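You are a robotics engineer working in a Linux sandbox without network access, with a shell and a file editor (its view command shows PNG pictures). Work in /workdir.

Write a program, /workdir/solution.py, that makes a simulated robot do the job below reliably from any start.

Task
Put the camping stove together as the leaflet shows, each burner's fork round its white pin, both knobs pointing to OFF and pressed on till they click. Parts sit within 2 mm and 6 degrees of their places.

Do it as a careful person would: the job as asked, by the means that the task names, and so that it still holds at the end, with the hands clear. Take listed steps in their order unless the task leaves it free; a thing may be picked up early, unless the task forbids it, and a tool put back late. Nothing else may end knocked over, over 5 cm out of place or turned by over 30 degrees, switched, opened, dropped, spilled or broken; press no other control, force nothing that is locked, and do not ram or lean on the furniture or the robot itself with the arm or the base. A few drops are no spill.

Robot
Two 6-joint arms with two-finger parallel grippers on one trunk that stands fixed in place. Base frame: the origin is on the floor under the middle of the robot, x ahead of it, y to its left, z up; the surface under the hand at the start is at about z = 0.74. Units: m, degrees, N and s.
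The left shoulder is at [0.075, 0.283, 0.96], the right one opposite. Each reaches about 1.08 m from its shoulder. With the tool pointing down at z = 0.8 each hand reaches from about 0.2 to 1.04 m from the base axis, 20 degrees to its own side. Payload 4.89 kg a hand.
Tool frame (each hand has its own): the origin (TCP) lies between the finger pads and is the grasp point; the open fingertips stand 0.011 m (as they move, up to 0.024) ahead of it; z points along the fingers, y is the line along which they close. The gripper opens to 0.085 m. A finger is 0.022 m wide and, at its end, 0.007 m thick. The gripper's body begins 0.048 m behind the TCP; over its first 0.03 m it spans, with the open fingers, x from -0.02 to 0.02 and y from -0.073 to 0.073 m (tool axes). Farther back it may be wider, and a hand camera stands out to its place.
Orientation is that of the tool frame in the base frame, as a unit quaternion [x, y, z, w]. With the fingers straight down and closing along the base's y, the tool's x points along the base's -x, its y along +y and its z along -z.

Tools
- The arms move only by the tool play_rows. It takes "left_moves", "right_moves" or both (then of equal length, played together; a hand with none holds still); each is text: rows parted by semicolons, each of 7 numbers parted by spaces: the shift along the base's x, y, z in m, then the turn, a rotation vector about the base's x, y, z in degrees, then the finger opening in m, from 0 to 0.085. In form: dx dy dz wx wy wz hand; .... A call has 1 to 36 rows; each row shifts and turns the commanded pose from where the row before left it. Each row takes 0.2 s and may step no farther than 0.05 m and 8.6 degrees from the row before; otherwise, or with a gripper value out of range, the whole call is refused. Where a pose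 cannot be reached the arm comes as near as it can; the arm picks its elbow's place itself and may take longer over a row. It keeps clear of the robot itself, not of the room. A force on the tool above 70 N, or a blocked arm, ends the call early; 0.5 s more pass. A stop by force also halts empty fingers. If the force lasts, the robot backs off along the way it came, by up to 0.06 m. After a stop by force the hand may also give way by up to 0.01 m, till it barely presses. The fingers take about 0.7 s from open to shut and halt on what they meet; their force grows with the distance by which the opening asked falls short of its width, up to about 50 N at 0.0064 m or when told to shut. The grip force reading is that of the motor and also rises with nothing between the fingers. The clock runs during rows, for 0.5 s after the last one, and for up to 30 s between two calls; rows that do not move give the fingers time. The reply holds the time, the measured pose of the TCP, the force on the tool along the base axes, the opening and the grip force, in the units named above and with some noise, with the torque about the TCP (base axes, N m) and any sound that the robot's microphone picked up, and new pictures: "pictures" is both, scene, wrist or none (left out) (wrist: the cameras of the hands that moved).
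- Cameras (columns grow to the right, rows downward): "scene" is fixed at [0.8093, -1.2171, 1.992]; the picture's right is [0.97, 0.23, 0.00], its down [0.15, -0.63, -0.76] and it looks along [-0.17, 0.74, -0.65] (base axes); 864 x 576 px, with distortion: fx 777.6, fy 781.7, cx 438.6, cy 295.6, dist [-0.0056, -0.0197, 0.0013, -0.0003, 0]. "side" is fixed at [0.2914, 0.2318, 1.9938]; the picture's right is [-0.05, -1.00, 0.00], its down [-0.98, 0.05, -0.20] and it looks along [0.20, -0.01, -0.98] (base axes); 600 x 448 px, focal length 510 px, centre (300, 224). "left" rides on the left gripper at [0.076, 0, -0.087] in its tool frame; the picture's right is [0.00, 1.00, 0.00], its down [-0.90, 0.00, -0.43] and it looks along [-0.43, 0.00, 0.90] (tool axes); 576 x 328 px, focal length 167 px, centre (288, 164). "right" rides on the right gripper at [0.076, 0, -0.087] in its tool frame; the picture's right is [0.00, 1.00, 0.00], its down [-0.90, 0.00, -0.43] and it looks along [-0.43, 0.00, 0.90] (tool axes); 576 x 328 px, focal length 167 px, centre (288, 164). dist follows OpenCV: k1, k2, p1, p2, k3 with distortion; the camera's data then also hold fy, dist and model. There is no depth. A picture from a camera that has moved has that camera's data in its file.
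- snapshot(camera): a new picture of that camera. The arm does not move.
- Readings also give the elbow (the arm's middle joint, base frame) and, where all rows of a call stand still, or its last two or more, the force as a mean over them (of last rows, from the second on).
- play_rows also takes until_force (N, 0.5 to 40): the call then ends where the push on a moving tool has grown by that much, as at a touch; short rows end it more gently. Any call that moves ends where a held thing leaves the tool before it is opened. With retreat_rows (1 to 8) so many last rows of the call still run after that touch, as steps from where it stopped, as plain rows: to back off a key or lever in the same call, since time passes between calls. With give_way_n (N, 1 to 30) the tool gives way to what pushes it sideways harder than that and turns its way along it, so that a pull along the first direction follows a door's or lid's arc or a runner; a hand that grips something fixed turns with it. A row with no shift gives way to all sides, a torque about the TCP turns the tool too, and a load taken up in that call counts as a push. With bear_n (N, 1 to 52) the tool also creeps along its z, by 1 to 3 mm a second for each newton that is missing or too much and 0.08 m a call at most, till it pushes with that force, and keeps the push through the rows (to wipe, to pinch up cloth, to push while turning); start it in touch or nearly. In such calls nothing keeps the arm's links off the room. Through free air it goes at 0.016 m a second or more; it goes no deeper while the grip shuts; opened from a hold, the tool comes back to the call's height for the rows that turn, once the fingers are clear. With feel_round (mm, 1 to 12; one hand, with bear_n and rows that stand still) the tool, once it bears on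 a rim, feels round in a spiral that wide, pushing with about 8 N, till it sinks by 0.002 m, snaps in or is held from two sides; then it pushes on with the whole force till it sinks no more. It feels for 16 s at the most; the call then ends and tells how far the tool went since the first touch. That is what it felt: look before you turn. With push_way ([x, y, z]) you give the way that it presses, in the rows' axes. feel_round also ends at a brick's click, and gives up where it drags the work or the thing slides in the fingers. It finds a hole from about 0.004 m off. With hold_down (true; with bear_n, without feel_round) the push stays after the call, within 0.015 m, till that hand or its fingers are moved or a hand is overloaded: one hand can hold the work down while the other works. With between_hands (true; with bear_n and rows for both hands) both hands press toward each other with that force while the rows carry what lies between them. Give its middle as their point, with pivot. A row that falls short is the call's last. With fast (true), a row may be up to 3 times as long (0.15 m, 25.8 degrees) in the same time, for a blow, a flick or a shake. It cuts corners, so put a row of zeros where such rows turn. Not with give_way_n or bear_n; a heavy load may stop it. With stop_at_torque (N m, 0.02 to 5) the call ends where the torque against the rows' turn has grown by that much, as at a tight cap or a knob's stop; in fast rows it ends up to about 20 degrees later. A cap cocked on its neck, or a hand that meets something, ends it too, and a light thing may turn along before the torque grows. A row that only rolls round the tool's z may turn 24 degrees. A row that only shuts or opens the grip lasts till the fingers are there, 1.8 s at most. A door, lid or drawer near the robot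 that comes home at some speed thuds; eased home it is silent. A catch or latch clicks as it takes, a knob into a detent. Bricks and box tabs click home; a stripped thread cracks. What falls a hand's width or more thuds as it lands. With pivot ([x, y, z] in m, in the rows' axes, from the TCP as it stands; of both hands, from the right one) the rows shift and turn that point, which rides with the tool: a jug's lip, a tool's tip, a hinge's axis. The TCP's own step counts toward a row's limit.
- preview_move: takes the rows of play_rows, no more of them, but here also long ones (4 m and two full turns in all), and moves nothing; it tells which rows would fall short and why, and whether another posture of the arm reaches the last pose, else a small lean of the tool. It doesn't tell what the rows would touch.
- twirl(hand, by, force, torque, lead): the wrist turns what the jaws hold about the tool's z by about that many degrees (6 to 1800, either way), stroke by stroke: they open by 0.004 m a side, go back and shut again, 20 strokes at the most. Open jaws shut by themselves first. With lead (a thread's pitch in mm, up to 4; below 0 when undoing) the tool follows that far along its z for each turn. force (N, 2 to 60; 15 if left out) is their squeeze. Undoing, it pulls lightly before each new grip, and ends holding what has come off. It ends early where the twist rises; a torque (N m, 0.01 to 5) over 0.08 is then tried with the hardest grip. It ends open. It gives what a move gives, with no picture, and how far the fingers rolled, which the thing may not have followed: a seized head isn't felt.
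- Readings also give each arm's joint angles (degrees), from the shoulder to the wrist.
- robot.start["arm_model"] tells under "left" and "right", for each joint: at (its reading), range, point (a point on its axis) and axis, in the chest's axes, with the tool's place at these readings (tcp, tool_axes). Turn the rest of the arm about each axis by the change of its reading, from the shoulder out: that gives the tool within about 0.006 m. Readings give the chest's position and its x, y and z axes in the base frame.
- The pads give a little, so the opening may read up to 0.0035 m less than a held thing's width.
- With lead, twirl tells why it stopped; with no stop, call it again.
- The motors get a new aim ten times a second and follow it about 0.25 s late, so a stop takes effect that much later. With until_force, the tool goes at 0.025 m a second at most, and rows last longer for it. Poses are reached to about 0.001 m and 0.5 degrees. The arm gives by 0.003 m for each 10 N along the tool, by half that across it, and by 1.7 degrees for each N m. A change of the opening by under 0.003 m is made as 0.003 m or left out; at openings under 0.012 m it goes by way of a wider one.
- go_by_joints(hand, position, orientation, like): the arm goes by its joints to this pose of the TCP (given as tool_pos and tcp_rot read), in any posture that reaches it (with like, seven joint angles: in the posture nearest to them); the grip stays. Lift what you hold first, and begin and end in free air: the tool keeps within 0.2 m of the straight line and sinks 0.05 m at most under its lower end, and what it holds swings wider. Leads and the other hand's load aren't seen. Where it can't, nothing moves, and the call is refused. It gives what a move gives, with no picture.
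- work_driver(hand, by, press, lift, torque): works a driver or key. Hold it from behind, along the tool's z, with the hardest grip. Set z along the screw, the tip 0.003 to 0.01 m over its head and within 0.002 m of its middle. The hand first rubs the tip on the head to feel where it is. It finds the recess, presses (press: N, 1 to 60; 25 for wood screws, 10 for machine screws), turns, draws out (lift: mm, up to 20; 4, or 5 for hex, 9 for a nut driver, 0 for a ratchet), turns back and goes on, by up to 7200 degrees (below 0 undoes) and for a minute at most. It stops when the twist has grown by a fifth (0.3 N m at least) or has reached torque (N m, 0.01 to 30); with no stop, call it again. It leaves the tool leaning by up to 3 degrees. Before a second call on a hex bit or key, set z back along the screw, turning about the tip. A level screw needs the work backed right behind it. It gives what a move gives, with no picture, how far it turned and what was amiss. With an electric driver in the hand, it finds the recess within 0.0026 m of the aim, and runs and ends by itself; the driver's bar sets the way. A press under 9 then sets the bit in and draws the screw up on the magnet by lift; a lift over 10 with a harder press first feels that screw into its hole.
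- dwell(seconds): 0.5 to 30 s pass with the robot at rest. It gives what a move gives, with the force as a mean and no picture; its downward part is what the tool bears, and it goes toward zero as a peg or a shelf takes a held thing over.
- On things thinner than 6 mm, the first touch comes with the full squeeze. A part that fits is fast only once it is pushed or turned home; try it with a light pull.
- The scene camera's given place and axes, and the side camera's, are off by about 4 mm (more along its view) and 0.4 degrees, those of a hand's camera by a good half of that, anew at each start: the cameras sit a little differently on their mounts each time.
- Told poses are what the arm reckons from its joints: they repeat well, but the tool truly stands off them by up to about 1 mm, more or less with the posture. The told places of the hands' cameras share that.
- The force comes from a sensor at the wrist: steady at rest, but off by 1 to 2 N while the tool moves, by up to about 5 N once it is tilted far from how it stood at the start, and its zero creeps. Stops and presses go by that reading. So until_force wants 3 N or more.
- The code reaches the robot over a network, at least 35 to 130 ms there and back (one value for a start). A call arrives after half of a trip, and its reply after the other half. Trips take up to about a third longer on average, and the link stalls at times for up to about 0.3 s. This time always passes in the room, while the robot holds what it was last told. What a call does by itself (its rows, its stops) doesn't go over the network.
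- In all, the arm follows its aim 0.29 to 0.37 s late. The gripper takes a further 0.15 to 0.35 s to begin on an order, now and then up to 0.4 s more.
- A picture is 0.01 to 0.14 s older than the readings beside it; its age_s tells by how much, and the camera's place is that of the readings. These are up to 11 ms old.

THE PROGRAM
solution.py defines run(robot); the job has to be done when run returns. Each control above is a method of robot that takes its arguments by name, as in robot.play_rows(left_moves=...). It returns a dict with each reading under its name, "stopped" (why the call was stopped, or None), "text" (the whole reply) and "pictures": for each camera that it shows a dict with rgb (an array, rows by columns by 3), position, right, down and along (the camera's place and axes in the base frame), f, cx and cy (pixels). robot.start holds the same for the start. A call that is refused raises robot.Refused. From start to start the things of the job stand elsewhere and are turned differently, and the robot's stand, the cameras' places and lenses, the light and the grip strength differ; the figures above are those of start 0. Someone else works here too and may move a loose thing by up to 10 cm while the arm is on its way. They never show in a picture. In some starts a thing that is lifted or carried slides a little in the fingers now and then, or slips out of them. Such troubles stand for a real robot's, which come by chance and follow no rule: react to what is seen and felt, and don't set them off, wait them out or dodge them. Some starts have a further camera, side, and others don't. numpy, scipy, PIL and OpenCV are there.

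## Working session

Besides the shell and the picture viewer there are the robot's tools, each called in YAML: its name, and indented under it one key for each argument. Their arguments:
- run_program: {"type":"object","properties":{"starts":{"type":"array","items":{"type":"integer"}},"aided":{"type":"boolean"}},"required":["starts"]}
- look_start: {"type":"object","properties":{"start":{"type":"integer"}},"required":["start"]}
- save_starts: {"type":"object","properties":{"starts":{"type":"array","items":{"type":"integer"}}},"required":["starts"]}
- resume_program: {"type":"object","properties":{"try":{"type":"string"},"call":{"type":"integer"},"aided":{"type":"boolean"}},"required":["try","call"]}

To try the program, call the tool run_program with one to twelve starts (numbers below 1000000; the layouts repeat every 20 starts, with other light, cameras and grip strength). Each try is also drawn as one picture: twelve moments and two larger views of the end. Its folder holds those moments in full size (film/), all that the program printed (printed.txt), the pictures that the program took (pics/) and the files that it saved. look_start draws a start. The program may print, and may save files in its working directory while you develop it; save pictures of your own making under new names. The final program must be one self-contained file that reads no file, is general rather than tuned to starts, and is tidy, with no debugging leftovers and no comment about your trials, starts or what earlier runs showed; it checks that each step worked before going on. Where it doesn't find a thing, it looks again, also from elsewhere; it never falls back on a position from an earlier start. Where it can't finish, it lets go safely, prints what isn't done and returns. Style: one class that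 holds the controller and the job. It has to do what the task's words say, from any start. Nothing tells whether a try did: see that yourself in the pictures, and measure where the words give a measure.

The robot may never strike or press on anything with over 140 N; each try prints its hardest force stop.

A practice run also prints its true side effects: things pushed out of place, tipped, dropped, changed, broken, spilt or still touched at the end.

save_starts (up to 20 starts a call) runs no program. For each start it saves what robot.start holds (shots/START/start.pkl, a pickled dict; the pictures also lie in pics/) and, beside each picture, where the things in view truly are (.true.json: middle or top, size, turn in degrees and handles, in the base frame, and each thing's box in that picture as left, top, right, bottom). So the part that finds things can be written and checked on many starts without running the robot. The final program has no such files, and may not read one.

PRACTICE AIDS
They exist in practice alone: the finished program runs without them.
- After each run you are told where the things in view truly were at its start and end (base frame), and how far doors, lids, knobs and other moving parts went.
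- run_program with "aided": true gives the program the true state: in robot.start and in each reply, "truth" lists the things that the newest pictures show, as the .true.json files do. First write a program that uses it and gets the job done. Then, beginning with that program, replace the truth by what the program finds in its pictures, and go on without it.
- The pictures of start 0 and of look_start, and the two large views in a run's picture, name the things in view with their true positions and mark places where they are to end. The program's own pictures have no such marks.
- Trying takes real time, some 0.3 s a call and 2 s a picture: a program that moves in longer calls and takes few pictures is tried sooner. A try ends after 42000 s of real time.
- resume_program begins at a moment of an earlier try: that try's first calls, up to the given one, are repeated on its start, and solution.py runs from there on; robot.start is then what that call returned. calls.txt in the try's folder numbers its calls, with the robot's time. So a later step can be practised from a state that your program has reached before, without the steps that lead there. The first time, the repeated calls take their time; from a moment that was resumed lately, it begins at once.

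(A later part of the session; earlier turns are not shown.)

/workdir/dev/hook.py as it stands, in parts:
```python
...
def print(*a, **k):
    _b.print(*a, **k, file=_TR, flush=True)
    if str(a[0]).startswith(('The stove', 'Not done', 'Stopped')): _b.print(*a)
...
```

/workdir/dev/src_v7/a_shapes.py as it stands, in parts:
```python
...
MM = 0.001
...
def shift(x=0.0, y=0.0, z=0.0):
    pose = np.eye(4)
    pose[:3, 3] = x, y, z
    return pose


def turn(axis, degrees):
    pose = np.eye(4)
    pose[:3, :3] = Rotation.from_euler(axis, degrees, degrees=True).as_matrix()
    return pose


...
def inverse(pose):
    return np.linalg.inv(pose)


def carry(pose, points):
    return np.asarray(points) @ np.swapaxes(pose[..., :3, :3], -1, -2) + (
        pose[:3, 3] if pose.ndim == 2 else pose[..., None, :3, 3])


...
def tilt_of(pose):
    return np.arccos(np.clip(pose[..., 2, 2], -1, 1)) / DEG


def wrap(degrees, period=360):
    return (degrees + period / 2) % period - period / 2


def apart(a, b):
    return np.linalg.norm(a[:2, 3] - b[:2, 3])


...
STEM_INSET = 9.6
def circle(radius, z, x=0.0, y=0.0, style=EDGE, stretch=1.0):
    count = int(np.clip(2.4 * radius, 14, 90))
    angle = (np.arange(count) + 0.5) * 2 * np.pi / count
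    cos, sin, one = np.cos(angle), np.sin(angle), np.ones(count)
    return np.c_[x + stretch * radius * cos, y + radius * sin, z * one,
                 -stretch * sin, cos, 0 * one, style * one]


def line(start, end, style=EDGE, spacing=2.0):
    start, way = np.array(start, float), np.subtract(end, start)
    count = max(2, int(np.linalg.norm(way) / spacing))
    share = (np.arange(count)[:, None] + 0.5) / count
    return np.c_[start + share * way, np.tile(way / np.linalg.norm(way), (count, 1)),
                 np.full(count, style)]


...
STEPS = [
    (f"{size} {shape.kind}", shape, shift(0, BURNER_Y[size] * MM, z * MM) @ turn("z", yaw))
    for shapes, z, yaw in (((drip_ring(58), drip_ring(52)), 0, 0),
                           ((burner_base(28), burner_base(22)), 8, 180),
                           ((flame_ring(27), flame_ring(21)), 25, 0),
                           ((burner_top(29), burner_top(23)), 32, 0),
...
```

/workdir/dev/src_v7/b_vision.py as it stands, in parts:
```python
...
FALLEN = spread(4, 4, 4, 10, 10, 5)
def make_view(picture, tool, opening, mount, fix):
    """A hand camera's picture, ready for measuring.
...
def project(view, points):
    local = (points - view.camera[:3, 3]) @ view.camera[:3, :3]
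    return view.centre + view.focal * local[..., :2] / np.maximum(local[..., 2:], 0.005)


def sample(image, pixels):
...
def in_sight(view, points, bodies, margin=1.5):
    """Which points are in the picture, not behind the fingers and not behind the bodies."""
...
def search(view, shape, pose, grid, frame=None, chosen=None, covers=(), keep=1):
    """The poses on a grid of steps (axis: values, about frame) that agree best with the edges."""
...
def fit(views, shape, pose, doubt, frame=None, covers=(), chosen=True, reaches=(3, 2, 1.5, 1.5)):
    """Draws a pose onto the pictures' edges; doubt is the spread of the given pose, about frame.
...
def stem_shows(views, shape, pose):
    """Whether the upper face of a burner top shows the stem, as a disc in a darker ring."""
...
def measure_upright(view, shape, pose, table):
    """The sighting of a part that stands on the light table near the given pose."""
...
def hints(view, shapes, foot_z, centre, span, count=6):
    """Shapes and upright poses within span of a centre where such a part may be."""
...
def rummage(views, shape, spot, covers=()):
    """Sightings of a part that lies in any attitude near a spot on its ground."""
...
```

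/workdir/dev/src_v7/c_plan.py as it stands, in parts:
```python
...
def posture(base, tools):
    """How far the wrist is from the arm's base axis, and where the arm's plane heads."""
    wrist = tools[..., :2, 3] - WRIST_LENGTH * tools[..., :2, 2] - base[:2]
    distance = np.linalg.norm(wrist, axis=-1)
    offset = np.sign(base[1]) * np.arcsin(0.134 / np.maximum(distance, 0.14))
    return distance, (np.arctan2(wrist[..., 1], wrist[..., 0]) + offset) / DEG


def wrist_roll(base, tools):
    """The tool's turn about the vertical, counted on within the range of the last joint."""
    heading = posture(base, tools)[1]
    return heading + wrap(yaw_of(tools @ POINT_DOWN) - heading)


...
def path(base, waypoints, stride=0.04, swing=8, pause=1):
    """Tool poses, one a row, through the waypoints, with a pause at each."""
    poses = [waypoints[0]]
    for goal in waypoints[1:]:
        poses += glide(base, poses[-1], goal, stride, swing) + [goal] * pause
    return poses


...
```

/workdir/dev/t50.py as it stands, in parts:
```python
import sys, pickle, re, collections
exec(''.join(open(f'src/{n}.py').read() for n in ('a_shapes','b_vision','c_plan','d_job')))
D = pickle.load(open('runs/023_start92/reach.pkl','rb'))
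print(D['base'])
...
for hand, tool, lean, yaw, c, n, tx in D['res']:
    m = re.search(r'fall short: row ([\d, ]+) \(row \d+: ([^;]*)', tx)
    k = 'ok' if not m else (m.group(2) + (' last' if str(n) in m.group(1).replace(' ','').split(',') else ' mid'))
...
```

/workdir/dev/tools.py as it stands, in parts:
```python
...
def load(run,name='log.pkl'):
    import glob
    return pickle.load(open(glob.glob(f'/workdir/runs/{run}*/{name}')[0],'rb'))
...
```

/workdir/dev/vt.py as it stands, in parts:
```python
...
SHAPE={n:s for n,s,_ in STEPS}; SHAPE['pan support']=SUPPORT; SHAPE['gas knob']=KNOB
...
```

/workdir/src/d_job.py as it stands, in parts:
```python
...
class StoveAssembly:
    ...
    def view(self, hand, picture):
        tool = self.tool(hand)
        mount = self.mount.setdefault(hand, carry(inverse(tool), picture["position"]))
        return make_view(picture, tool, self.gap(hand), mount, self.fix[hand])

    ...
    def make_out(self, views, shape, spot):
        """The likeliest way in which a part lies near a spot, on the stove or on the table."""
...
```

View /workdir/m.png

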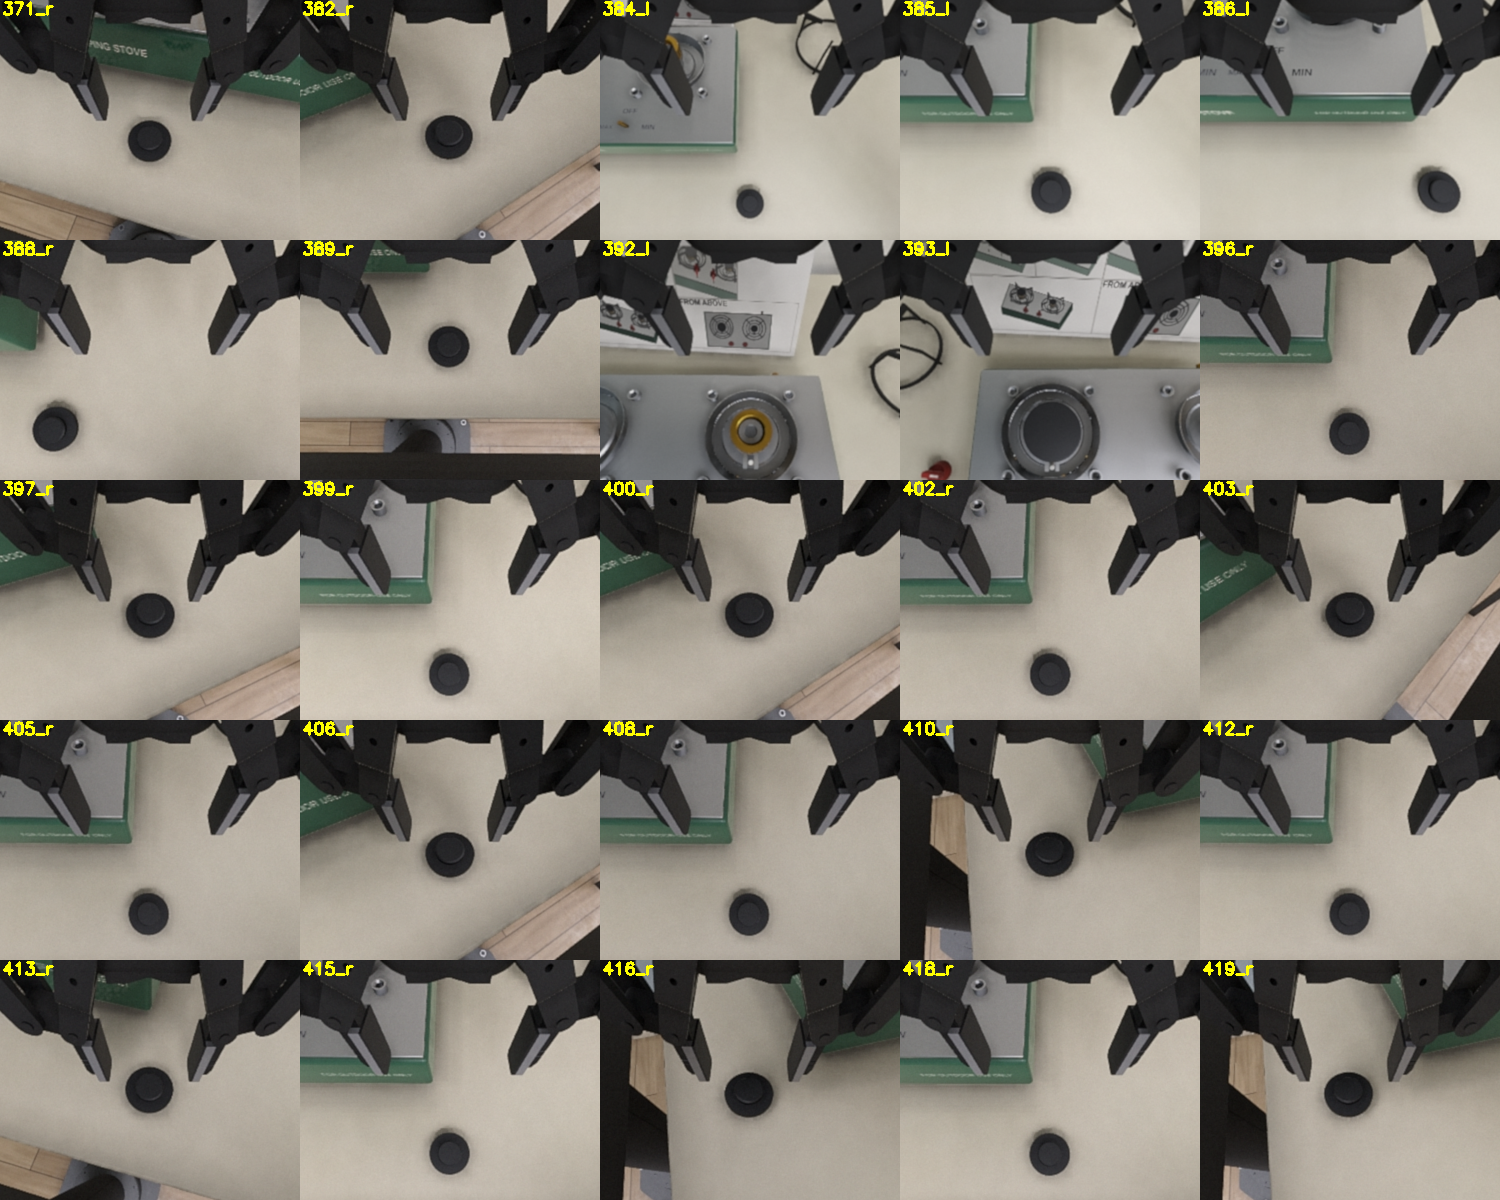

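```bash
cd /workdir; sed -i '/for k,v in D\[.model.\]/d' dev/t50.py; python3 dev/t50.py
```

```text
{'left': array([0.06, 0.42, 0.96]), 'right': array([ 0.06, -0.42,  0.96])}
Counter({'ok': 1286, "the arm would meet the robot's body last": 160, 'joint 6 at its end (1 is at the shoulder) last': 41, 'joint 3 at its end (1 is at the shoulder) last': 6, 'joint 3 at its end (1 is at the shoulder) mid': 3, 'joint 3, 6 at its end (1 is at the shoulder) mid': 3, "the arm would meet the robot's body mid": 1})
```

View /workdir/m.png

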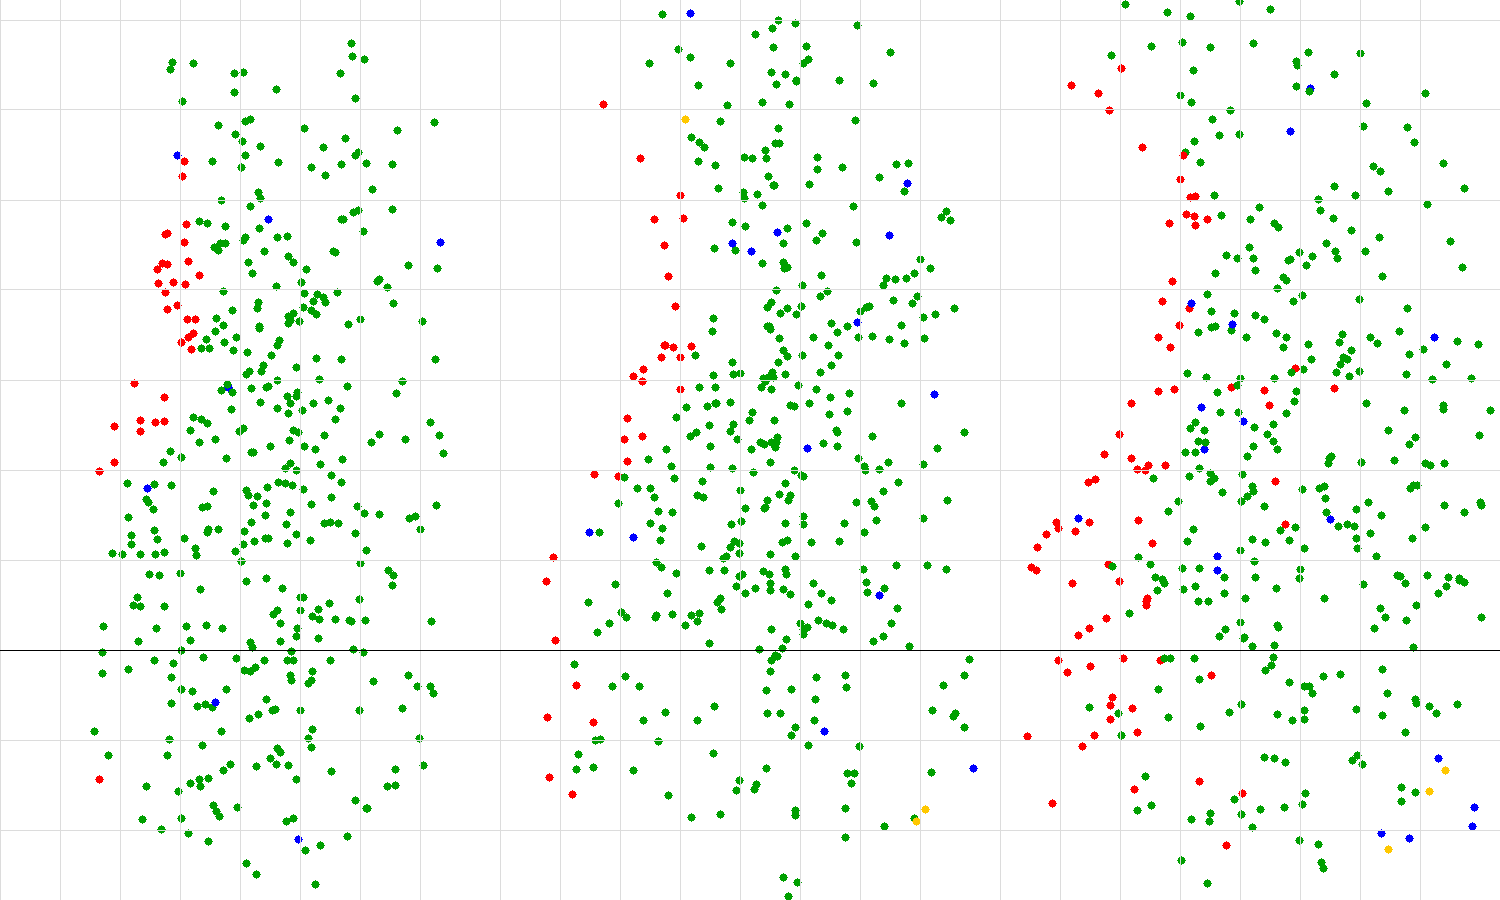

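```bash
cd /workdir; cat > dev/t51.py <<'EOF'
import sys, pickle, re, collections
exec(''.join(open(f'src/{n}.py').read() for n in ('a_shapes','b_vision','c_plan','d_job')))
D = pickle.load(open('runs/023_start92/reach.pkl','rb'))
import cv2
img = np.full((800,1500,3),255,np.uint8)
for hand, tool, lean, yaw, c, n, tx in D['res']:
    m = re.search(r'fall short: row ([\d, ]+) \(row \d+: ([^;]*)', tx)
    k = 'ok' if not m else m.group(2)
    s = 1 if hand=='left' else -1
    d,h = posture(D['base'][hand], tool)
    rel = s*wrap(np.degrees(np.arctan2(tool[1,2], tool[0,2]))-h)   # where the fingers point, from the arm's heading
    if abs(lean) < 30: continue
    i = (30,45,60).index(abs(lean))
    col = (0,160,0) if k=='ok' else (0,0,255) if 'body' in k else (255,0,0)
    cv2.circle(img,(int(i*500+250+rel*1.35),int(780-(d-0.2)*1100)),4,col,-1 if lean>0 else 1)
    if 'joint 6' in k and i==2: print(hand, lean, round(yaw), round(h), round(rel), round(wrist_roll(D['base'][hand], tool)-h))
for i in range(3):
  for a in range(-180,181,45): cv2.line(img,(int(i*500+250+a*1.35),0),(int(i*500+250+a*1.35),800),(220,220,220) if a else (0,0,0))
for d in np.arange(0.2,0.95,0.1): cv2.line(img,(0,int(780-(d-0.2)*1100)),(1500,int(780-(d-0.2)*1100)),(220,220,220)); cv2.putText(img,'%.1f'%d,(0,int(780-(d-0.2)*1100)),0,0.5,(0,0,0))
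cv2.imwrite('m.png',img)
EOF
python3 dev/t51.py
```

```text
left -60 166 -16 -178 -178
right 60 -151 30 1 179
right -60 -139 38 177 -177
left -60 149 -30 179 179
left 60 168 -12 0 180
left 60 137 -47 4 -176
left 60 -166 14 0 -180
right -60 -130 48 178 -178
left -60 -177 5 177 177
right -60 147 -37 176 -176
right -60 -125 51 176 -176
left 60 169 -5 -5 175
left 60 -161 23 -4 176
left 60 178 -3 1 -179
left 60 147 -28 -5 175
right -60 142 -40 178 -178
```

View /workdir/m.png

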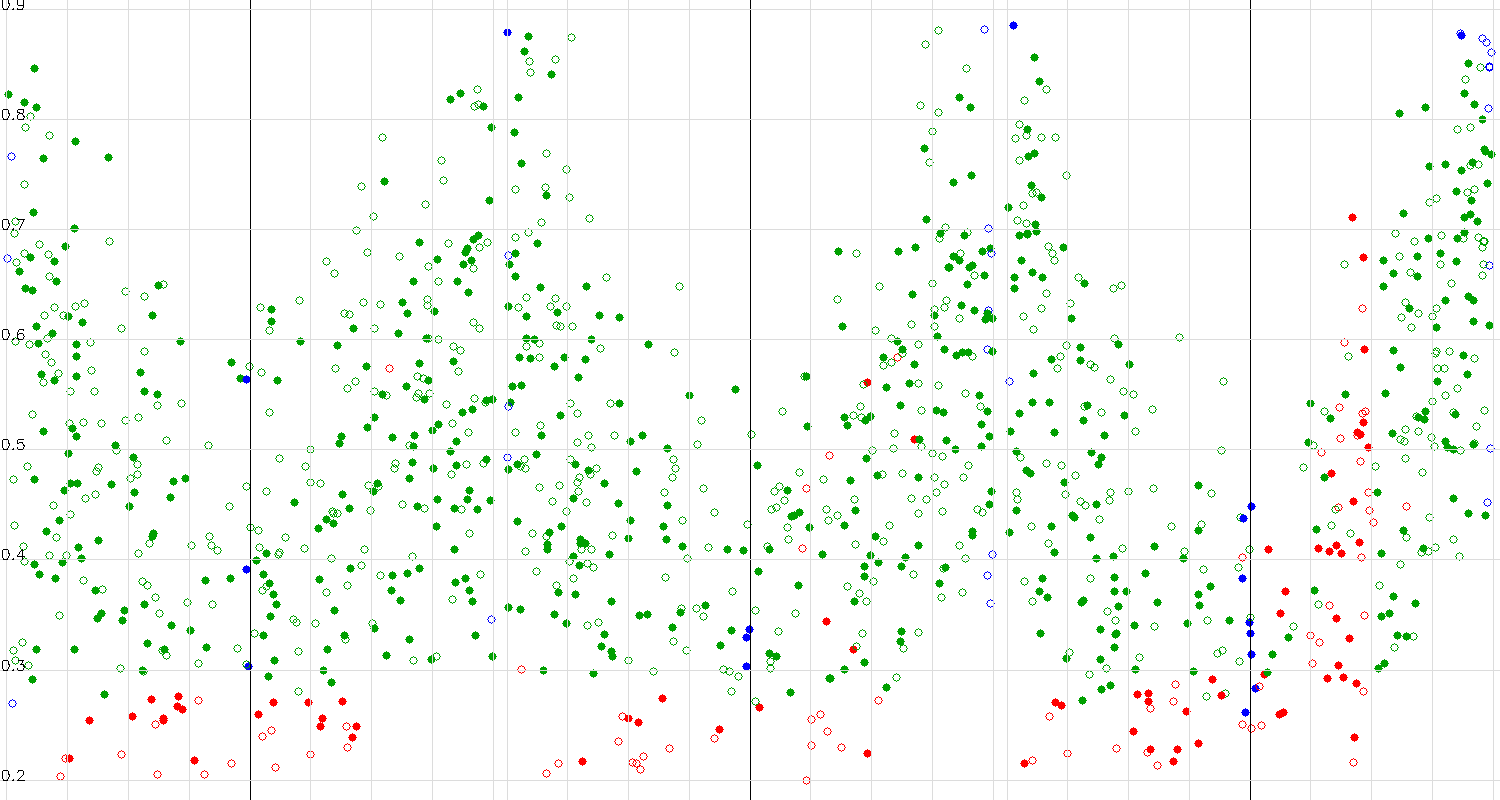

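```bash
cd /workdir; cat dev/vt.py | head -60; ls runs/021_start92/pics | grep png | tr '\n' ' ' | cut -c1-2600; cat runs/021_start92/pics/385_left.json
```

```text
import sys,glob,pickle,time,json
sys.path.insert(0,'/workdir/dev')
from tools import load,sheet
exec(''.join(open(f).read() for f in sorted(glob.glob('/workdir/src/*.py'))))
np.set_printoptions(precision=2,suppress=True,linewidth=170)
def toolpose(pos,q):
    T=shift(*pos); T[:3,:3]=Rotation.from_quat(q).as_matrix(); return T
def V(p,fix=np.eye(4)):
    v=make_view(p,toolpose(p['tool_pos'],p['tcp_rot']),p['opening'],fix,np.zeros(3)); v.rgb=p['rgb']; return v
def draw(v,items,around=None,r=None,size=400,covers=()):
    if around is None: s=r or 2; M=np.array([[s,0,(s-1)/2],[0,s,(s-1)/2]],float); sz=(int(576*s),int(328*s))
    else:
        uv=project(v,np.array(around)); z=(np.array(around)-v.camera[:3,3])@v.camera[:3,2]
        s=size/2/(r*v.focal/max(z,0.02)); M=np.array([[s,0,size/2-s*uv[0]],[0,s,size/2-s*uv[1]]]); sz=(size,size)
    im=cv2.warpAffine(np.clip(255*(np.clip(v.image,0,9)/1.35)**0.8,0,255).astype(np.uint8),M,sz,flags=cv2.INTER_CUBIC)
    m=cv2.warpAffine((v.clear<1).astype(np.uint8),M,sz)
    im[cv2.morphologyEx(m,cv2.MORPH_GRADIENT,np.ones((2,2)))>0]=(0,120,255)
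    cols=[(0,255,0),(255,0,255),(0,255,255),(255,255,0)]
    for i,(sh,pose) in enumerate(items):
        P=carry(pose,sh.points); seen=in_sight(v,P,[(sh,pose),*covers])
        for q in project(v,P[seen])*s+M[:,2]:
            cv2.circle(im,(int(q[0]*16),int(q[1]*16)),13,cols[i%4],-1,cv2.LINE_AA,4)
    return np.ascontiguousarray(im[::-1,::-1])
def mounts(S): return [(MOUNTS[k],S@shift(0,y*MM,0)) for k,y in BURNER_Y.items()]
def show(d): return np.r_[d[:3]/MM,d[3:]/DEG]
from lay import things
SHAPE={n:s for n,s,_ in STEPS}; SHAPE['pan support']=SUPPORT; SHAPE['gas knob']=KNOB
def true_pose(t):
    sh=SHAPE[t['name']]; c=np.array(t['centre'][:2]); yaw=t['yaw']
    if sh.kind=='burner base': yaw-=90; c=c-0.006*np.array([np.cos(yaw*DEG),np.sin(yaw*DEG)])
    if sh.kind=='gas knob': yaw+=90
    if sh.kind=='pan support': yaw+=45
    return shift(*c,t['foot_top_z'][0])@turn('z',yaw)
def start_view(i,h):
    s=pickle.load(open(f'/workdir/shots/{i}/start.pkl','rb'))
    v=make_view(s['pictures'][h],toolpose(s[h+'_tool_pos'],s[h+'_tcp_rot']),s[h+'_opening'],np.eye(4),np.zeros(3)); v.rgb=s['pictures'][h]['rgb']; return v
def true_stove(T):
    t=[t for t in T if t['name']=='camping stove'][0]
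    return shift(t['centre'][0]+0.013,t['centre'][1],0.81)
def LV(e,fix=None):
    p=dict(e['picture']); p['rgb']=cv2.imdecode(e['png'],1)
    v=make_view(p,e['tool'],e['opening'],e['mount'] if 'mount' in e else carry(inverse(e['tool']),p['position']+e.get('offset',np.zeros(3))),e['fix'] if fix is None else fix); v.rgb=p['rgb']; return v
def runs(*pats):
    return [(d.split('/')[-1],pickle.load(open(d+'/log.pkl','rb'))) for p in pats for d in sorted(glob.glob(f'/workdir/runs/{p}*')) if glob.glob(d+'/log.pkl')]
000_left.png 000_right.png 000_scene.png 000_side.png 003_left.png 004_left.png 006_left.png 007_left.png 009_left.png 010_left.png 012_left.png 014_left.png 018_right.png 020_right.png 022_right.png 023_right.png 025_right.png 027_right.png 028_right.png 030_right.png 033_right.png 035_right.png 043_right.png 045_right.png 052_right.png 056_left.png 057_left.png 063_left.png 065_left.png 071_left.png 073_left.png 074_left.png 081_left.png 083_left.png 089_left.png 093_right.png 094_right.png 101_right.png 103_right.png 107_right.png 111_left.png 112_left.png 114_left.png 118_right.png 119_right.png 127_right.png 134_right.png 137_left.png 139_left.png 144_left.png 150_left.png 152_left.png 153_left.png 160_left.png 161_left.png 163_left.png 164_left.png 165_left.png 167_left.png 169_right.png 171_left.png 173_left.png 176_right.png 179_left.png 180_left.png 188_left.png 194_left.png 198_right.png 199_right.png 204_right.png 205_right.png 207_right.png 210_left.png 211_left.png 213_left.png 215_right.png 217_left.png 227_left.png 238_left.png 239_left.png 240_left.png 241_left.png 244_right.png 246_left.png 255_left.png 265_left.png 267_right.png 268_right.png 271_left.png 273_right.png 275_left.png 285_right.png 293_right.png 295_left.png 297_left.png 299_right.png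 300_right.png 302_left.png 312_left.png 320_left.png 323_right.png 324_right.png 326_left.png 327_left.png 330_right.png 339_right.png 347_right.png 348_right.png 350_right.png 352_left.png 353_left.png 355_right.png 356_right.png 359_left.png 360_left.png 362_right.png 371_right.png 382_right.png 384_left.png 385_left.png 386_left.png 388_right.png 389_right.png 392_left.png 393_left.png 396_right.png 397_right.png 399_right.png 400_right.png 402_right.png 403_right.png 405_right.png 406_right.png 408_right.png 410_right.png 412_right.png 413_right.png 415_right.png 416_right.png 418_right.png 419_right.png 
{"position": [0.2808, -0.1189, 0.9459], "right": [0.0008, 1.0, -0.0015], "down": [0.9623, -0.0003, 0.272], "along": [0.272, -0.0017, -0.9623], "f": 166.8, "cx": 288.0, "cy": 164.0, "age_s": 0.034}
```

```bash
cd /workdir; cat > dev/t52.py <<'EOF'
exec(open('/workdir/dev/vt.py').read())
CAM = np.eye(4); CAM[:3,:3] = np.c_[[0,1,0],[-0.9,0,-0.43],[-0.43,0,0.9]]; CAM[:3,:3]=Rotation.from_matrix(CAM[:3,:3]).as_matrix(); CAM[:3,3]=(0.076,0,-0.087)
def PV(run, n, opening=0.085):
    f = glob.glob(f'/workdir/runs/{run}/pics/{n:03d}_*.png')[0]
    p = json.load(open(f[:-3]+'json')); p['rgb'] = cv2.imread(f)[...,::-1].copy()
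    T = shift(*p['position']); T[:3,:3]=Rotation.from_matrix(np.c_[p['right'],p['down'],p['along']]).as_matrix()
    tool = T @ inverse(CAM)
    v = make_view(p, tool, opening, CAM[:3,3], np.eye(4)); v.rgb=p['rgb']; return v
if __name__ == '__main__':
    top = STEPS[7][1]
    for ns in ((385,386,388,389),(353,355,356,359),(324,326,327,330)):
        views = [PV('021_start92', n) for n in ns]
        v = views[0]
        hs = hints(v, [top], 0.74, np.array([0.28,-0.1,0.74]), 0.25)
        spot = hs[0][1][:3,3]
        print(ns, spot)
        S = rummage(views, top, spot)
        for s in S: print('   ', s.pose[:3,3]*1000, 'tilt %.0f score %.2f' % (tilt_of(s.pose), s.score), 'match %.2f' % fit(views, top, s.pose, FALLEN).match, stem_shows(views, top, s.pose), [bool(stem_shows([w], top, s.pose)) for w in views])
EOF
python3 dev/t52.py
```

```text
(385, 386, 388, 389) [ 0.28 -0.12  0.74]
    [ 281.57 -120.27  738.57] tilt 5 score 0.72 match 0.72 False [False, False, True, True]
    [ 280.22 -120.26  756.87] tilt 176 score 0.18 match 0.71 False [False, False, True, True]
    [ 281.57 -120.32  757.37] tilt 177 score 0.18 match 0.71 False [False, False, True, True]
    [ 281.58 -120.26  738.57] tilt 5 score 0.72 match 0.71 False [False, False, True, True]
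    [ 279.75 -120.21  756.76] tilt 174 score 0.18 match 0.71 False [False, False, True, True]
    [ 281.7  -120.31  738.64] tilt 6 score 0.72 match 0.71 False [False, False, True, True]
    [ 281.16 -120.59  757.46] tilt 177 score 0.18 match 0.71 False [False, False, True, True]
    [ 281.32 -120.2   738.65] tilt 3 score 0.17 match 0.72 True [False, False, True, True]
    [ 280.56 -119.47  739.4 ] tilt 4 score 0.18 match 0.71 True [False, False, True, True]
    [ 279.5  -119.94  757.15] tilt 172 score 0.17 match 0.70 False [False, False, True, True]
    [ 282.07 -120.66  739.35] tilt 11 score 0.68 match 0.71 False [False, False, False, True]
(353, 355, 356, 359) [0.28 0.08 0.74]
    [279.29  79.25 739.2 ] tilt 5 score 0.14 match 0.65 True [True, True, True, False]
    [279.75  80.4  738.19] tilt 5 score 0.16 match 0.65 True [True, True, True, False]
    [280.74  80.29 757.12] tilt 177 score 0.63 match 0.63 True [True, True, True, False]
    [280.11  80.83 756.69] tilt 177 score 0.64 match 0.63 True [True, True, True, True]
    [280.98  80.14 757.74] tilt 175 score 0.64 match 0.64 True [True, True, True, False]
    [280.54  80.39 738.65] tilt 1 score 0.16 match 0.65 True [True, True, True, True]
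    [280.11  80.38 737.82] tilt 6 score 0.63 match 0.64 False [True, True, True, False]
    [281.5   80.52 756.76] tilt 173 score 0.62 match 0.64 True [True, True, True, False]
    [279.72  81.27 739.6 ] tilt 5 score 0.16 match 0.64 True [True, True, True, False]
    [280.31  81.28 756.52] tilt 176 score 0.62 match 0.62 True [True, True, True, False]
    [280.78  80.26 757.82] tilt 176 score 0.67 match 0.65 True [True, True, True, False]
(324, 326, 327, 330) [0.28 0.08 0.74]
    [280.96  79.64 738.73] tilt 4 score 0.15 match 0.60 True [True, True, True, True]
    [280.57  79.63 756.27] tilt 178 score 0.63 match 0.63 True [True, False, True, True]
    [280.96  79.64 738.73] tilt 4 score 0.15 match 0.60 True [True, True, True, True]
    [280.19  79.61 756.45] tilt 179 score 0.61 match 0.62 True [True, False, True, True]
    [280.35  79.21 738.1 ] tilt 1 score 0.15 match 0.60 True [True, False, True, True]
    [281.01  80.54 739.54] tilt 5 score 0.16 match 0.67 True [True, True, True, True]
    [280.28  79.32 737.92] tilt 9 score 0.16 match 0.60 True [True, False, False, True]
    [279.79  79.01 757.56] tilt 174 score 0.63 match 0.63 True [True, True, True, True]
    [282.71  80.74 756.12] tilt 171 score 0.63 match 0.62 True [True, False, False, True]
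    [279.46  78.42 756.44] tilt 166 score 0.59 match 0.62 True [True, True, True, True]
    [281.32  80.5  739.25] tilt 6 score 0.16 match 0.61 True [True, False, True, True]
```

```bash
cd /workdir; cat > dev/t53.py <<'EOF'
exec(open('/workdir/dev/t52.py').read().split("if __name__")[0])
top = STEPS[7][1]
ims=[]
def zoom(v, p):
    uv=project(v,np.array(p)); z=(np.array(p)-v.camera[:3,3])@v.camera[:3,2]
    size=250; s=size/2/(0.035*v.focal/z); M=np.array([[s,0,size/2-s*uv[0]],[0,s,size/2-s*uv[1]]])
    return cv2.warpAffine(np.clip(255*(v.image/0.6),0,255).astype(np.uint8),M,(size,size),flags=cv2.INTER_CUBIC)
for ns,p in (((385,386,388,389,396,397),(0.281,-0.120,0.75)),((353,355,356,359,360,362),(0.28,0.08,0.75)),((10,12,14,27,28,179),(0.247,0.051,0.75)), ((180,),(0.247,0.051,0.75))):
    row=[zoom(PV('021_start92',n),p) for n in ns]
    row+= [np.zeros_like(row[0])]*(6-len(row))
    ims.append(np.hstack(row))
cv2.imwrite('m.png',np.vstack(ims)[...,::-1])
EOF
python3 dev/t53.py; grep -l "== flip" runs/*/trace.txt | tr '\n' ' '; grep -c "make_out.* [2-9] .*burner top" runs/0*/trace.txt | grep -v ":0" | tr '\n' ' '
```

```text
runs/015_start43/trace.txt runs/015_start44/trace.txt runs/015_start46/trace.txt runs/012_start31/trace.txt:1 runs/013_start41/trace.txt:4 runs/013_start42/trace.txt:2 runs/013_start44/trace.txt:3 runs/013_start45/trace.txt:2 runs/013_start46/trace.txt:2 runs/015_start43/trace.txt:2 runs/015_start44/trace.txt:5 runs/015_start46/trace.txt:2 runs/016_start108/trace.txt:2 runs/016_start109/trace.txt:2 runs/016_start111/trace.txt:2 runs/016_start112/trace.txt:2 runs/016_start43/trace.txt:4 runs/016_start44/trace.txt:2 runs/018_start57/trace.txt:1 runs/019_start70/trace.txt:2 
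```

View /workdir/m.png

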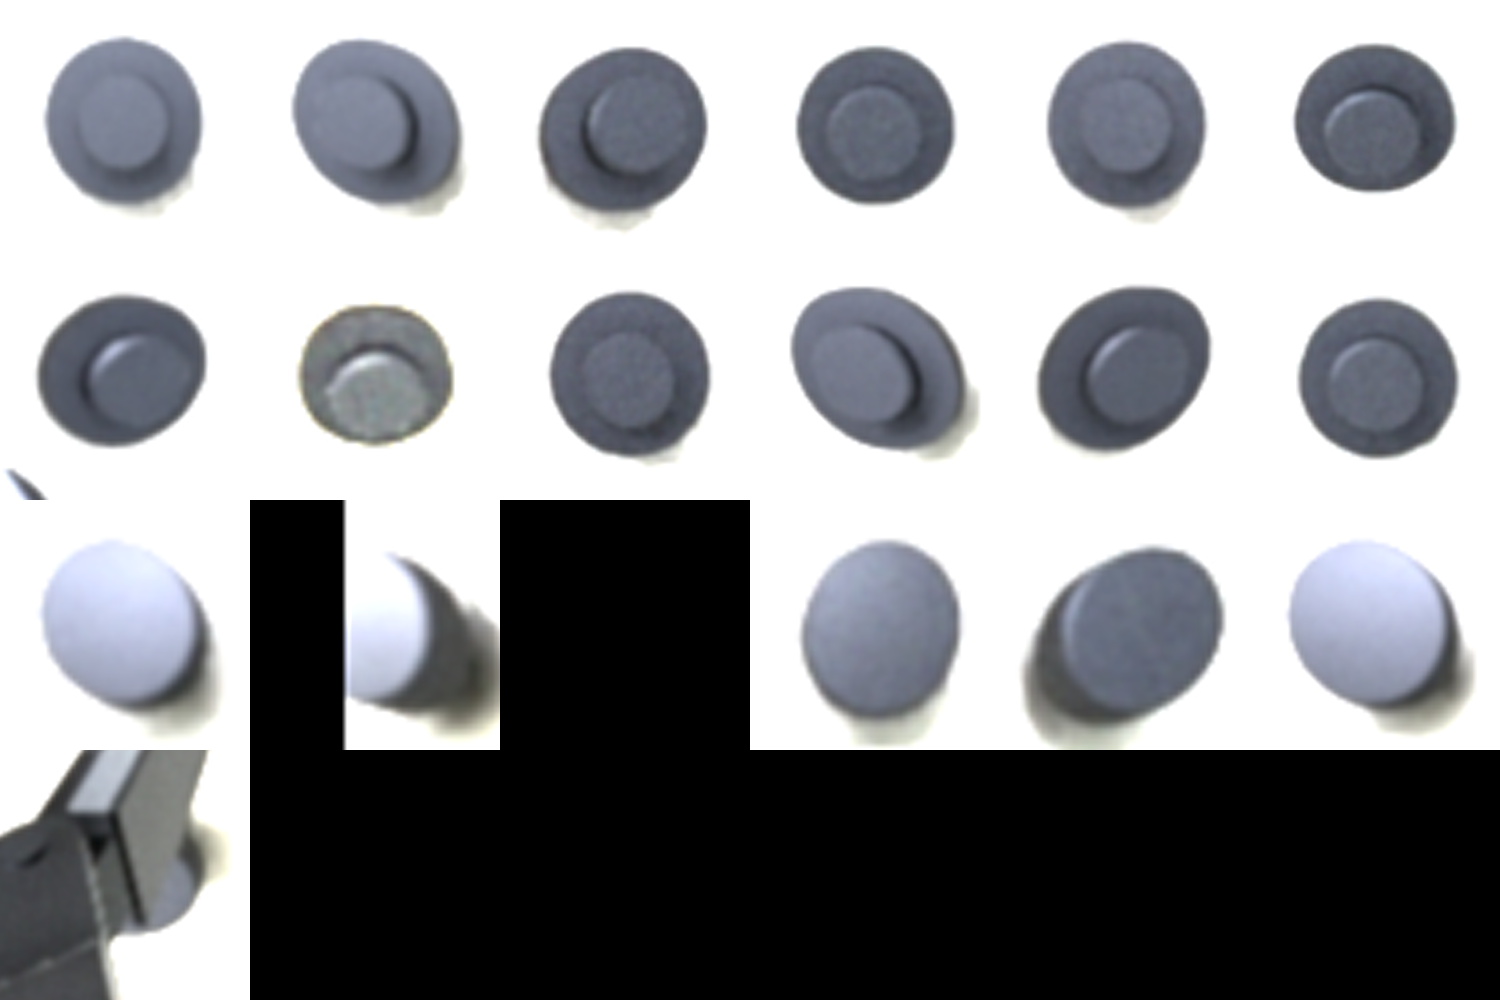

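```bash
cd /workdir; cat > dev/t54.py <<'EOF'
exec(open('/workdir/dev/t52.py').read().split("if __name__")[0])
import os
data=[]   # (label, tag, shape name, [small views], pose)
def small(v, pose):
    uv=project(v,pose[:3,3]).astype(int); x0,y0=np.clip(uv-90,0,None)
    return SimpleNamespace(image=v.image[y0:y0+180,x0:x0+180].copy(), clear=v.clear[y0:y0+180,x0:x0+180].copy(), camera=v.camera, centre=v.centre-(x0,y0), focal=v.focal)
for d in sorted(glob.glob('/workdir/runs/01[2-9]*')+glob.glob('/workdir/runs/020*')):
    if not os.path.exists(d+'/log.pkl'): continue
    L=pickle.load(open(d+'/log.pkl','rb')); tag=d.split('/')[-1]
    for i,e in enumerate(L):
        n=e['notes']
        if 'upright' in n and e['part'] and 'top' in e['part'] and tag[:3]>='018':
            data.append(('close',tag+' v%d'%i,e['part'],[small(LV(e),n['upright'])],n['upright']))
        if 'seat' in n and 'top' in n['seat'][0] and tag[:3]>='019':
            p=e['stove']@n['seat'][2]; data.append(('seat',tag+' v%d'%i,n['seat'][0],[small(LV(e),p)],p))
        if 'scan' in n and tag[:3]>='018' and i<18:
            v=LV(e)
            for nm in ('large burner top','small burner top'):
                c=[q['notes']['upright'] for q in L if 'upright' in q['notes'] and q['part']==nm]
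                if c and in_sight(v,carry(c[0],SHAPE[nm].points),[]).mean()>0.9 and abs(c[0][:2,3]-n['scan'][0][:2]).max()<0.23:
                    s=measure_upright(v,SHAPE[nm],c[0],e['table'])
                    if apart(s.pose,c[0])<0.004: data.append(('scan',tag+' v%d'%i,nm,[small(v,s.pose)],s.pose))
        for name,idx,spot,pose,score,loose in n.get('make_out',[]):
            if 'top' in name and len(idx)>1 and abs(pose[2,2])>0.8 and score>0.4:
                data.append(('down' if pose[2,2]<0 else 'up',tag+' v%d'%i,name,[small(LV(L[k]),pose) for k in idx],pose))
top=STEPS[7][1]
for ns in ((385,386,388,389),(353,355,356,359),(324,326,327,330),(295,297,299,300),(267,268,271,273)):
    views=[PV('021_start92',n) for n in ns]
    spot=hints(views[0],[top],0.74,np.array([0.28,0,0.74]),0.25)[0][1][:3,3]
    S=[s for s in rummage(views,top,spot) if tilt_of(s.pose)>160]
    for s in S[:2]: data.append(('down','92 %d'%ns[0],'small burner top',[small(v,s.pose) for v in views],s.pose))
pickle.dump(data,open('/tmp/stem.pkl','wb')); print(collections.Counter(d[0] for d in data))
EOF
time python3 dev/t54.py
```

```text
Counter({'scan': 142, 'seat': 99, 'close': 75, 'up': 27, 'down': 18})
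real	1m11.715s
user	1m0.711s
sys	0m5.905s
```

```bash
cd /workdir; cat > dev/t55.py <<'EOF'
exec(open('/workdir/dev/vt.py').read())
data=pickle.load(open('/tmp/stem.pkl','rb'))
def old(views,shape,pose):
    rings = np.array([[circle(shape.radius / MM - STEM_INSET, z)[:, :3] * (scale, scale, 1) * MM
                       for z in 10 + np.sign(pose[2, 2]) * np.array([4, 7, 10])] for scale in (0.88, 1.12)])
    inner, outer = np.dstack([sample(view.image, project(view, carry(pose, rings))).mean(-1) for view in views])
    return np.median(inner/outer, axis=-1).max()-1
def new(views,shape,pose,lo=-4,hi=3,gap=6,q=50,zz=5):
    stem=shape.radius/MM-STEM_INSET
    rim=circle(stem,10+np.sign(pose[2,2])*zz)[:,:3]
    rings=np.array([rim*(s,s,1)*MM for s in 1+np.arange(lo-gap/4,hi+gap/4+0.1,0.5)/stem])
    grey=np.hstack([sample(v.image,project(v,carry(pose,rings))).mean(-1) for v in views])
    return np.percentile((grey[:-gap]/grey[gap:]).max(0),q)-1
def flipped(shape,pose): return pose@shift(0,0,0.0095)@turn('x',180)@shift(0,0,-0.0095)
def report(f,name):
    out={}
    for lab,tag,nm,views,pose in data:
        sh=SHAPE[nm]
        for p in (pose,flipped(sh,pose)):
            key=('D' if lab=='down' else 'U')
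            out.setdefault(key+lab+'*'*(len(views)>1),[]).append((f(views,sh,p),tag))
            if len(views)>1:
                for v in views: out.setdefault(key+lab+'1',[]).append((f([v],sh,p),tag))
    print(name)
    for k in sorted(out):
        a=np.array([x for x,_ in out[k]]); print('  %-8s n%3d'%(k,len(a)),np.percentile(a,(0,5,50,95,100)).round(3), (min if k[0]=='D' else max)(out[k])[1])
np.set_printoptions(precision=3)
report(old,'old')
for kw in (dict(),dict(hi=2),dict(hi=2,q=35),dict(hi=2,lo=-6),dict(hi=2,gap=4),dict(hi=1,lo=-6,gap=8)):
    report(lambda *a:new(*a,**kw),str(kw))
EOF
python3 dev/t55.py
```

```text
old
  Ddown*   n 36 [0.068 0.079 0.141 0.264 0.366] 92 267
  Ddown1   n144 [-0.042  0.015  0.171  0.335  0.397] 015_start44 v23
  Uclose   n150 [-0.027 -0.012  0.004  0.024  0.045] 018_start63 v46
  Uscan    n284 [-0.018 -0.006  0.006  0.019  0.031] 020_start83 v6
  Useat    n198 [-0.012 -0.006  0.001  0.014  0.021] 020_start86 v53
  Uup*     n 54 [-0.007 -0.004 -0.001  0.173  0.341] 013_start44 v94
  Uup1     n216 [-0.015 -0.008  0.002  0.274  0.429] 013_start44 v94
{}
  Ddown*   n 36 [0.189 0.194 0.273 0.394 0.408] 92 295
  Ddown1   n144 [0.104 0.155 0.304 0.506 0.586] 92 295
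  Uclose   n150 [0.005 0.019 0.037 0.077 0.089] 018_start57 v84
  Uscan    n284 [0.008 0.014 0.028 0.049 0.062] 020_start82 v15
  Useat    n198 [0.012 0.018 0.035 0.066 0.078] 019_start68 v56
  Uup*     n 54 [0.014 0.017 0.034 0.363 0.457] 013_start44 v94
  Uup1     n216 [0.01  0.015 0.034 0.37  0.568] 013_start44 v94
{'hi': 2}
  Ddown*   n 36 [0.187 0.188 0.273 0.391 0.408] 92 295
  Ddown1   n144 [0.104 0.155 0.304 0.506 0.586] 92 295
  Uclose   n150 [0.001 0.015 0.033 0.069 0.077] 020_start86 v47
  Uscan    n284 [0.005 0.011 0.024 0.044 0.057] 020_start82 v15
  Useat    n198 [0.008 0.017 0.031 0.061 0.075] 019_start68 v56
  Uup*     n 54 [0.014 0.016 0.029 0.363 0.432] 013_start44 v94
  Uup1     n216 [0.009 0.014 0.031 0.367 0.568] 013_start44 v94
{'hi': 2, 'q': 35}
  Ddown*   n 36 [0.123 0.127 0.21  0.297 0.304] 92 295
  Ddown1   n144 [0.056 0.098 0.206 0.345 0.406] 015_start44 v23
  Uclose   n150 [-0.008  0.006  0.024  0.053  0.069] 018_start59 v50
  Uscan    n284 [-0.014 -0.001  0.012  0.03   0.044] 020_start82 v14
  Useat    n198 [-0.002  0.007  0.024  0.048  0.061] 019_start68 v56
  Uup*     n 54 [0.005 0.006 0.019 0.227 0.367] 013_start44 v94
  Uup1     n216 [-0.011  0.001  0.019  0.264  0.448] 013_start44 v94
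{'hi': 2, 'lo': -6}
  Ddown*   n 36 [0.187 0.188 0.273 0.398 0.442] 92 295
  Ddown1   n144 [0.104 0.155 0.304 0.506 0.586] 92 295
  Uclose   n150 [0.003 0.018 0.037 0.081 0.091] 020_start87 v47
  Uscan    n284 [0.006 0.012 0.026 0.05  0.059] 020_start82 v14
  Useat    n198 [0.009 0.019 0.035 0.068 0.075] 019_start68 v56
  Uup*     n 54 [0.017 0.018 0.034 0.363 0.432] 013_start44 v94
  Uup1     n216 [0.011 0.016 0.034 0.367 0.568] 013_start44 v94
{'hi': 2, 'gap': 4}
  Ddown*   n 36 [0.144 0.15  0.225 0.345 0.357] 92 295
  Ddown1   n144 [0.078 0.118 0.248 0.431 0.52 ] 92 295
  Uclose   n150 [0.007 0.015 0.031 0.063 0.076] 018_start59 v50
  Uscan    n284 [0.004 0.008 0.018 0.035 0.046] 020_start82 v15
  Useat    n198 [0.012 0.014 0.029 0.058 0.068] 020_start87 v74
  Uup*     n 54 [0.013 0.014 0.027 0.31  0.381] 013_start44 v94
  Uup1     n216 [0.008 0.012 0.028 0.303 0.541] 013_start44 v94
{'hi': 1, 'lo': -6, 'gap': 8}
  Ddown*   n 36 [0.194 0.199 0.281 0.425 0.436] 92 295
  Ddown1   n144 [0.121 0.17  0.306 0.501 0.58 ] 92 295
  Uclose   n150 [-0.006  0.017  0.036  0.078  0.089] 018_start59 v46
  Uscan    n284 [0.003 0.01  0.026 0.052 0.061] 020_start82 v14
  Useat    n198 [0.01  0.019 0.033 0.062 0.078] 019_start68 v77
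  Uup*     n 54 [0.017 0.017 0.034 0.363 0.406] 013_start44 v94
  Uup1     n216 [0.011 0.015 0.033 0.364 0.446] 013_start44 v108
```

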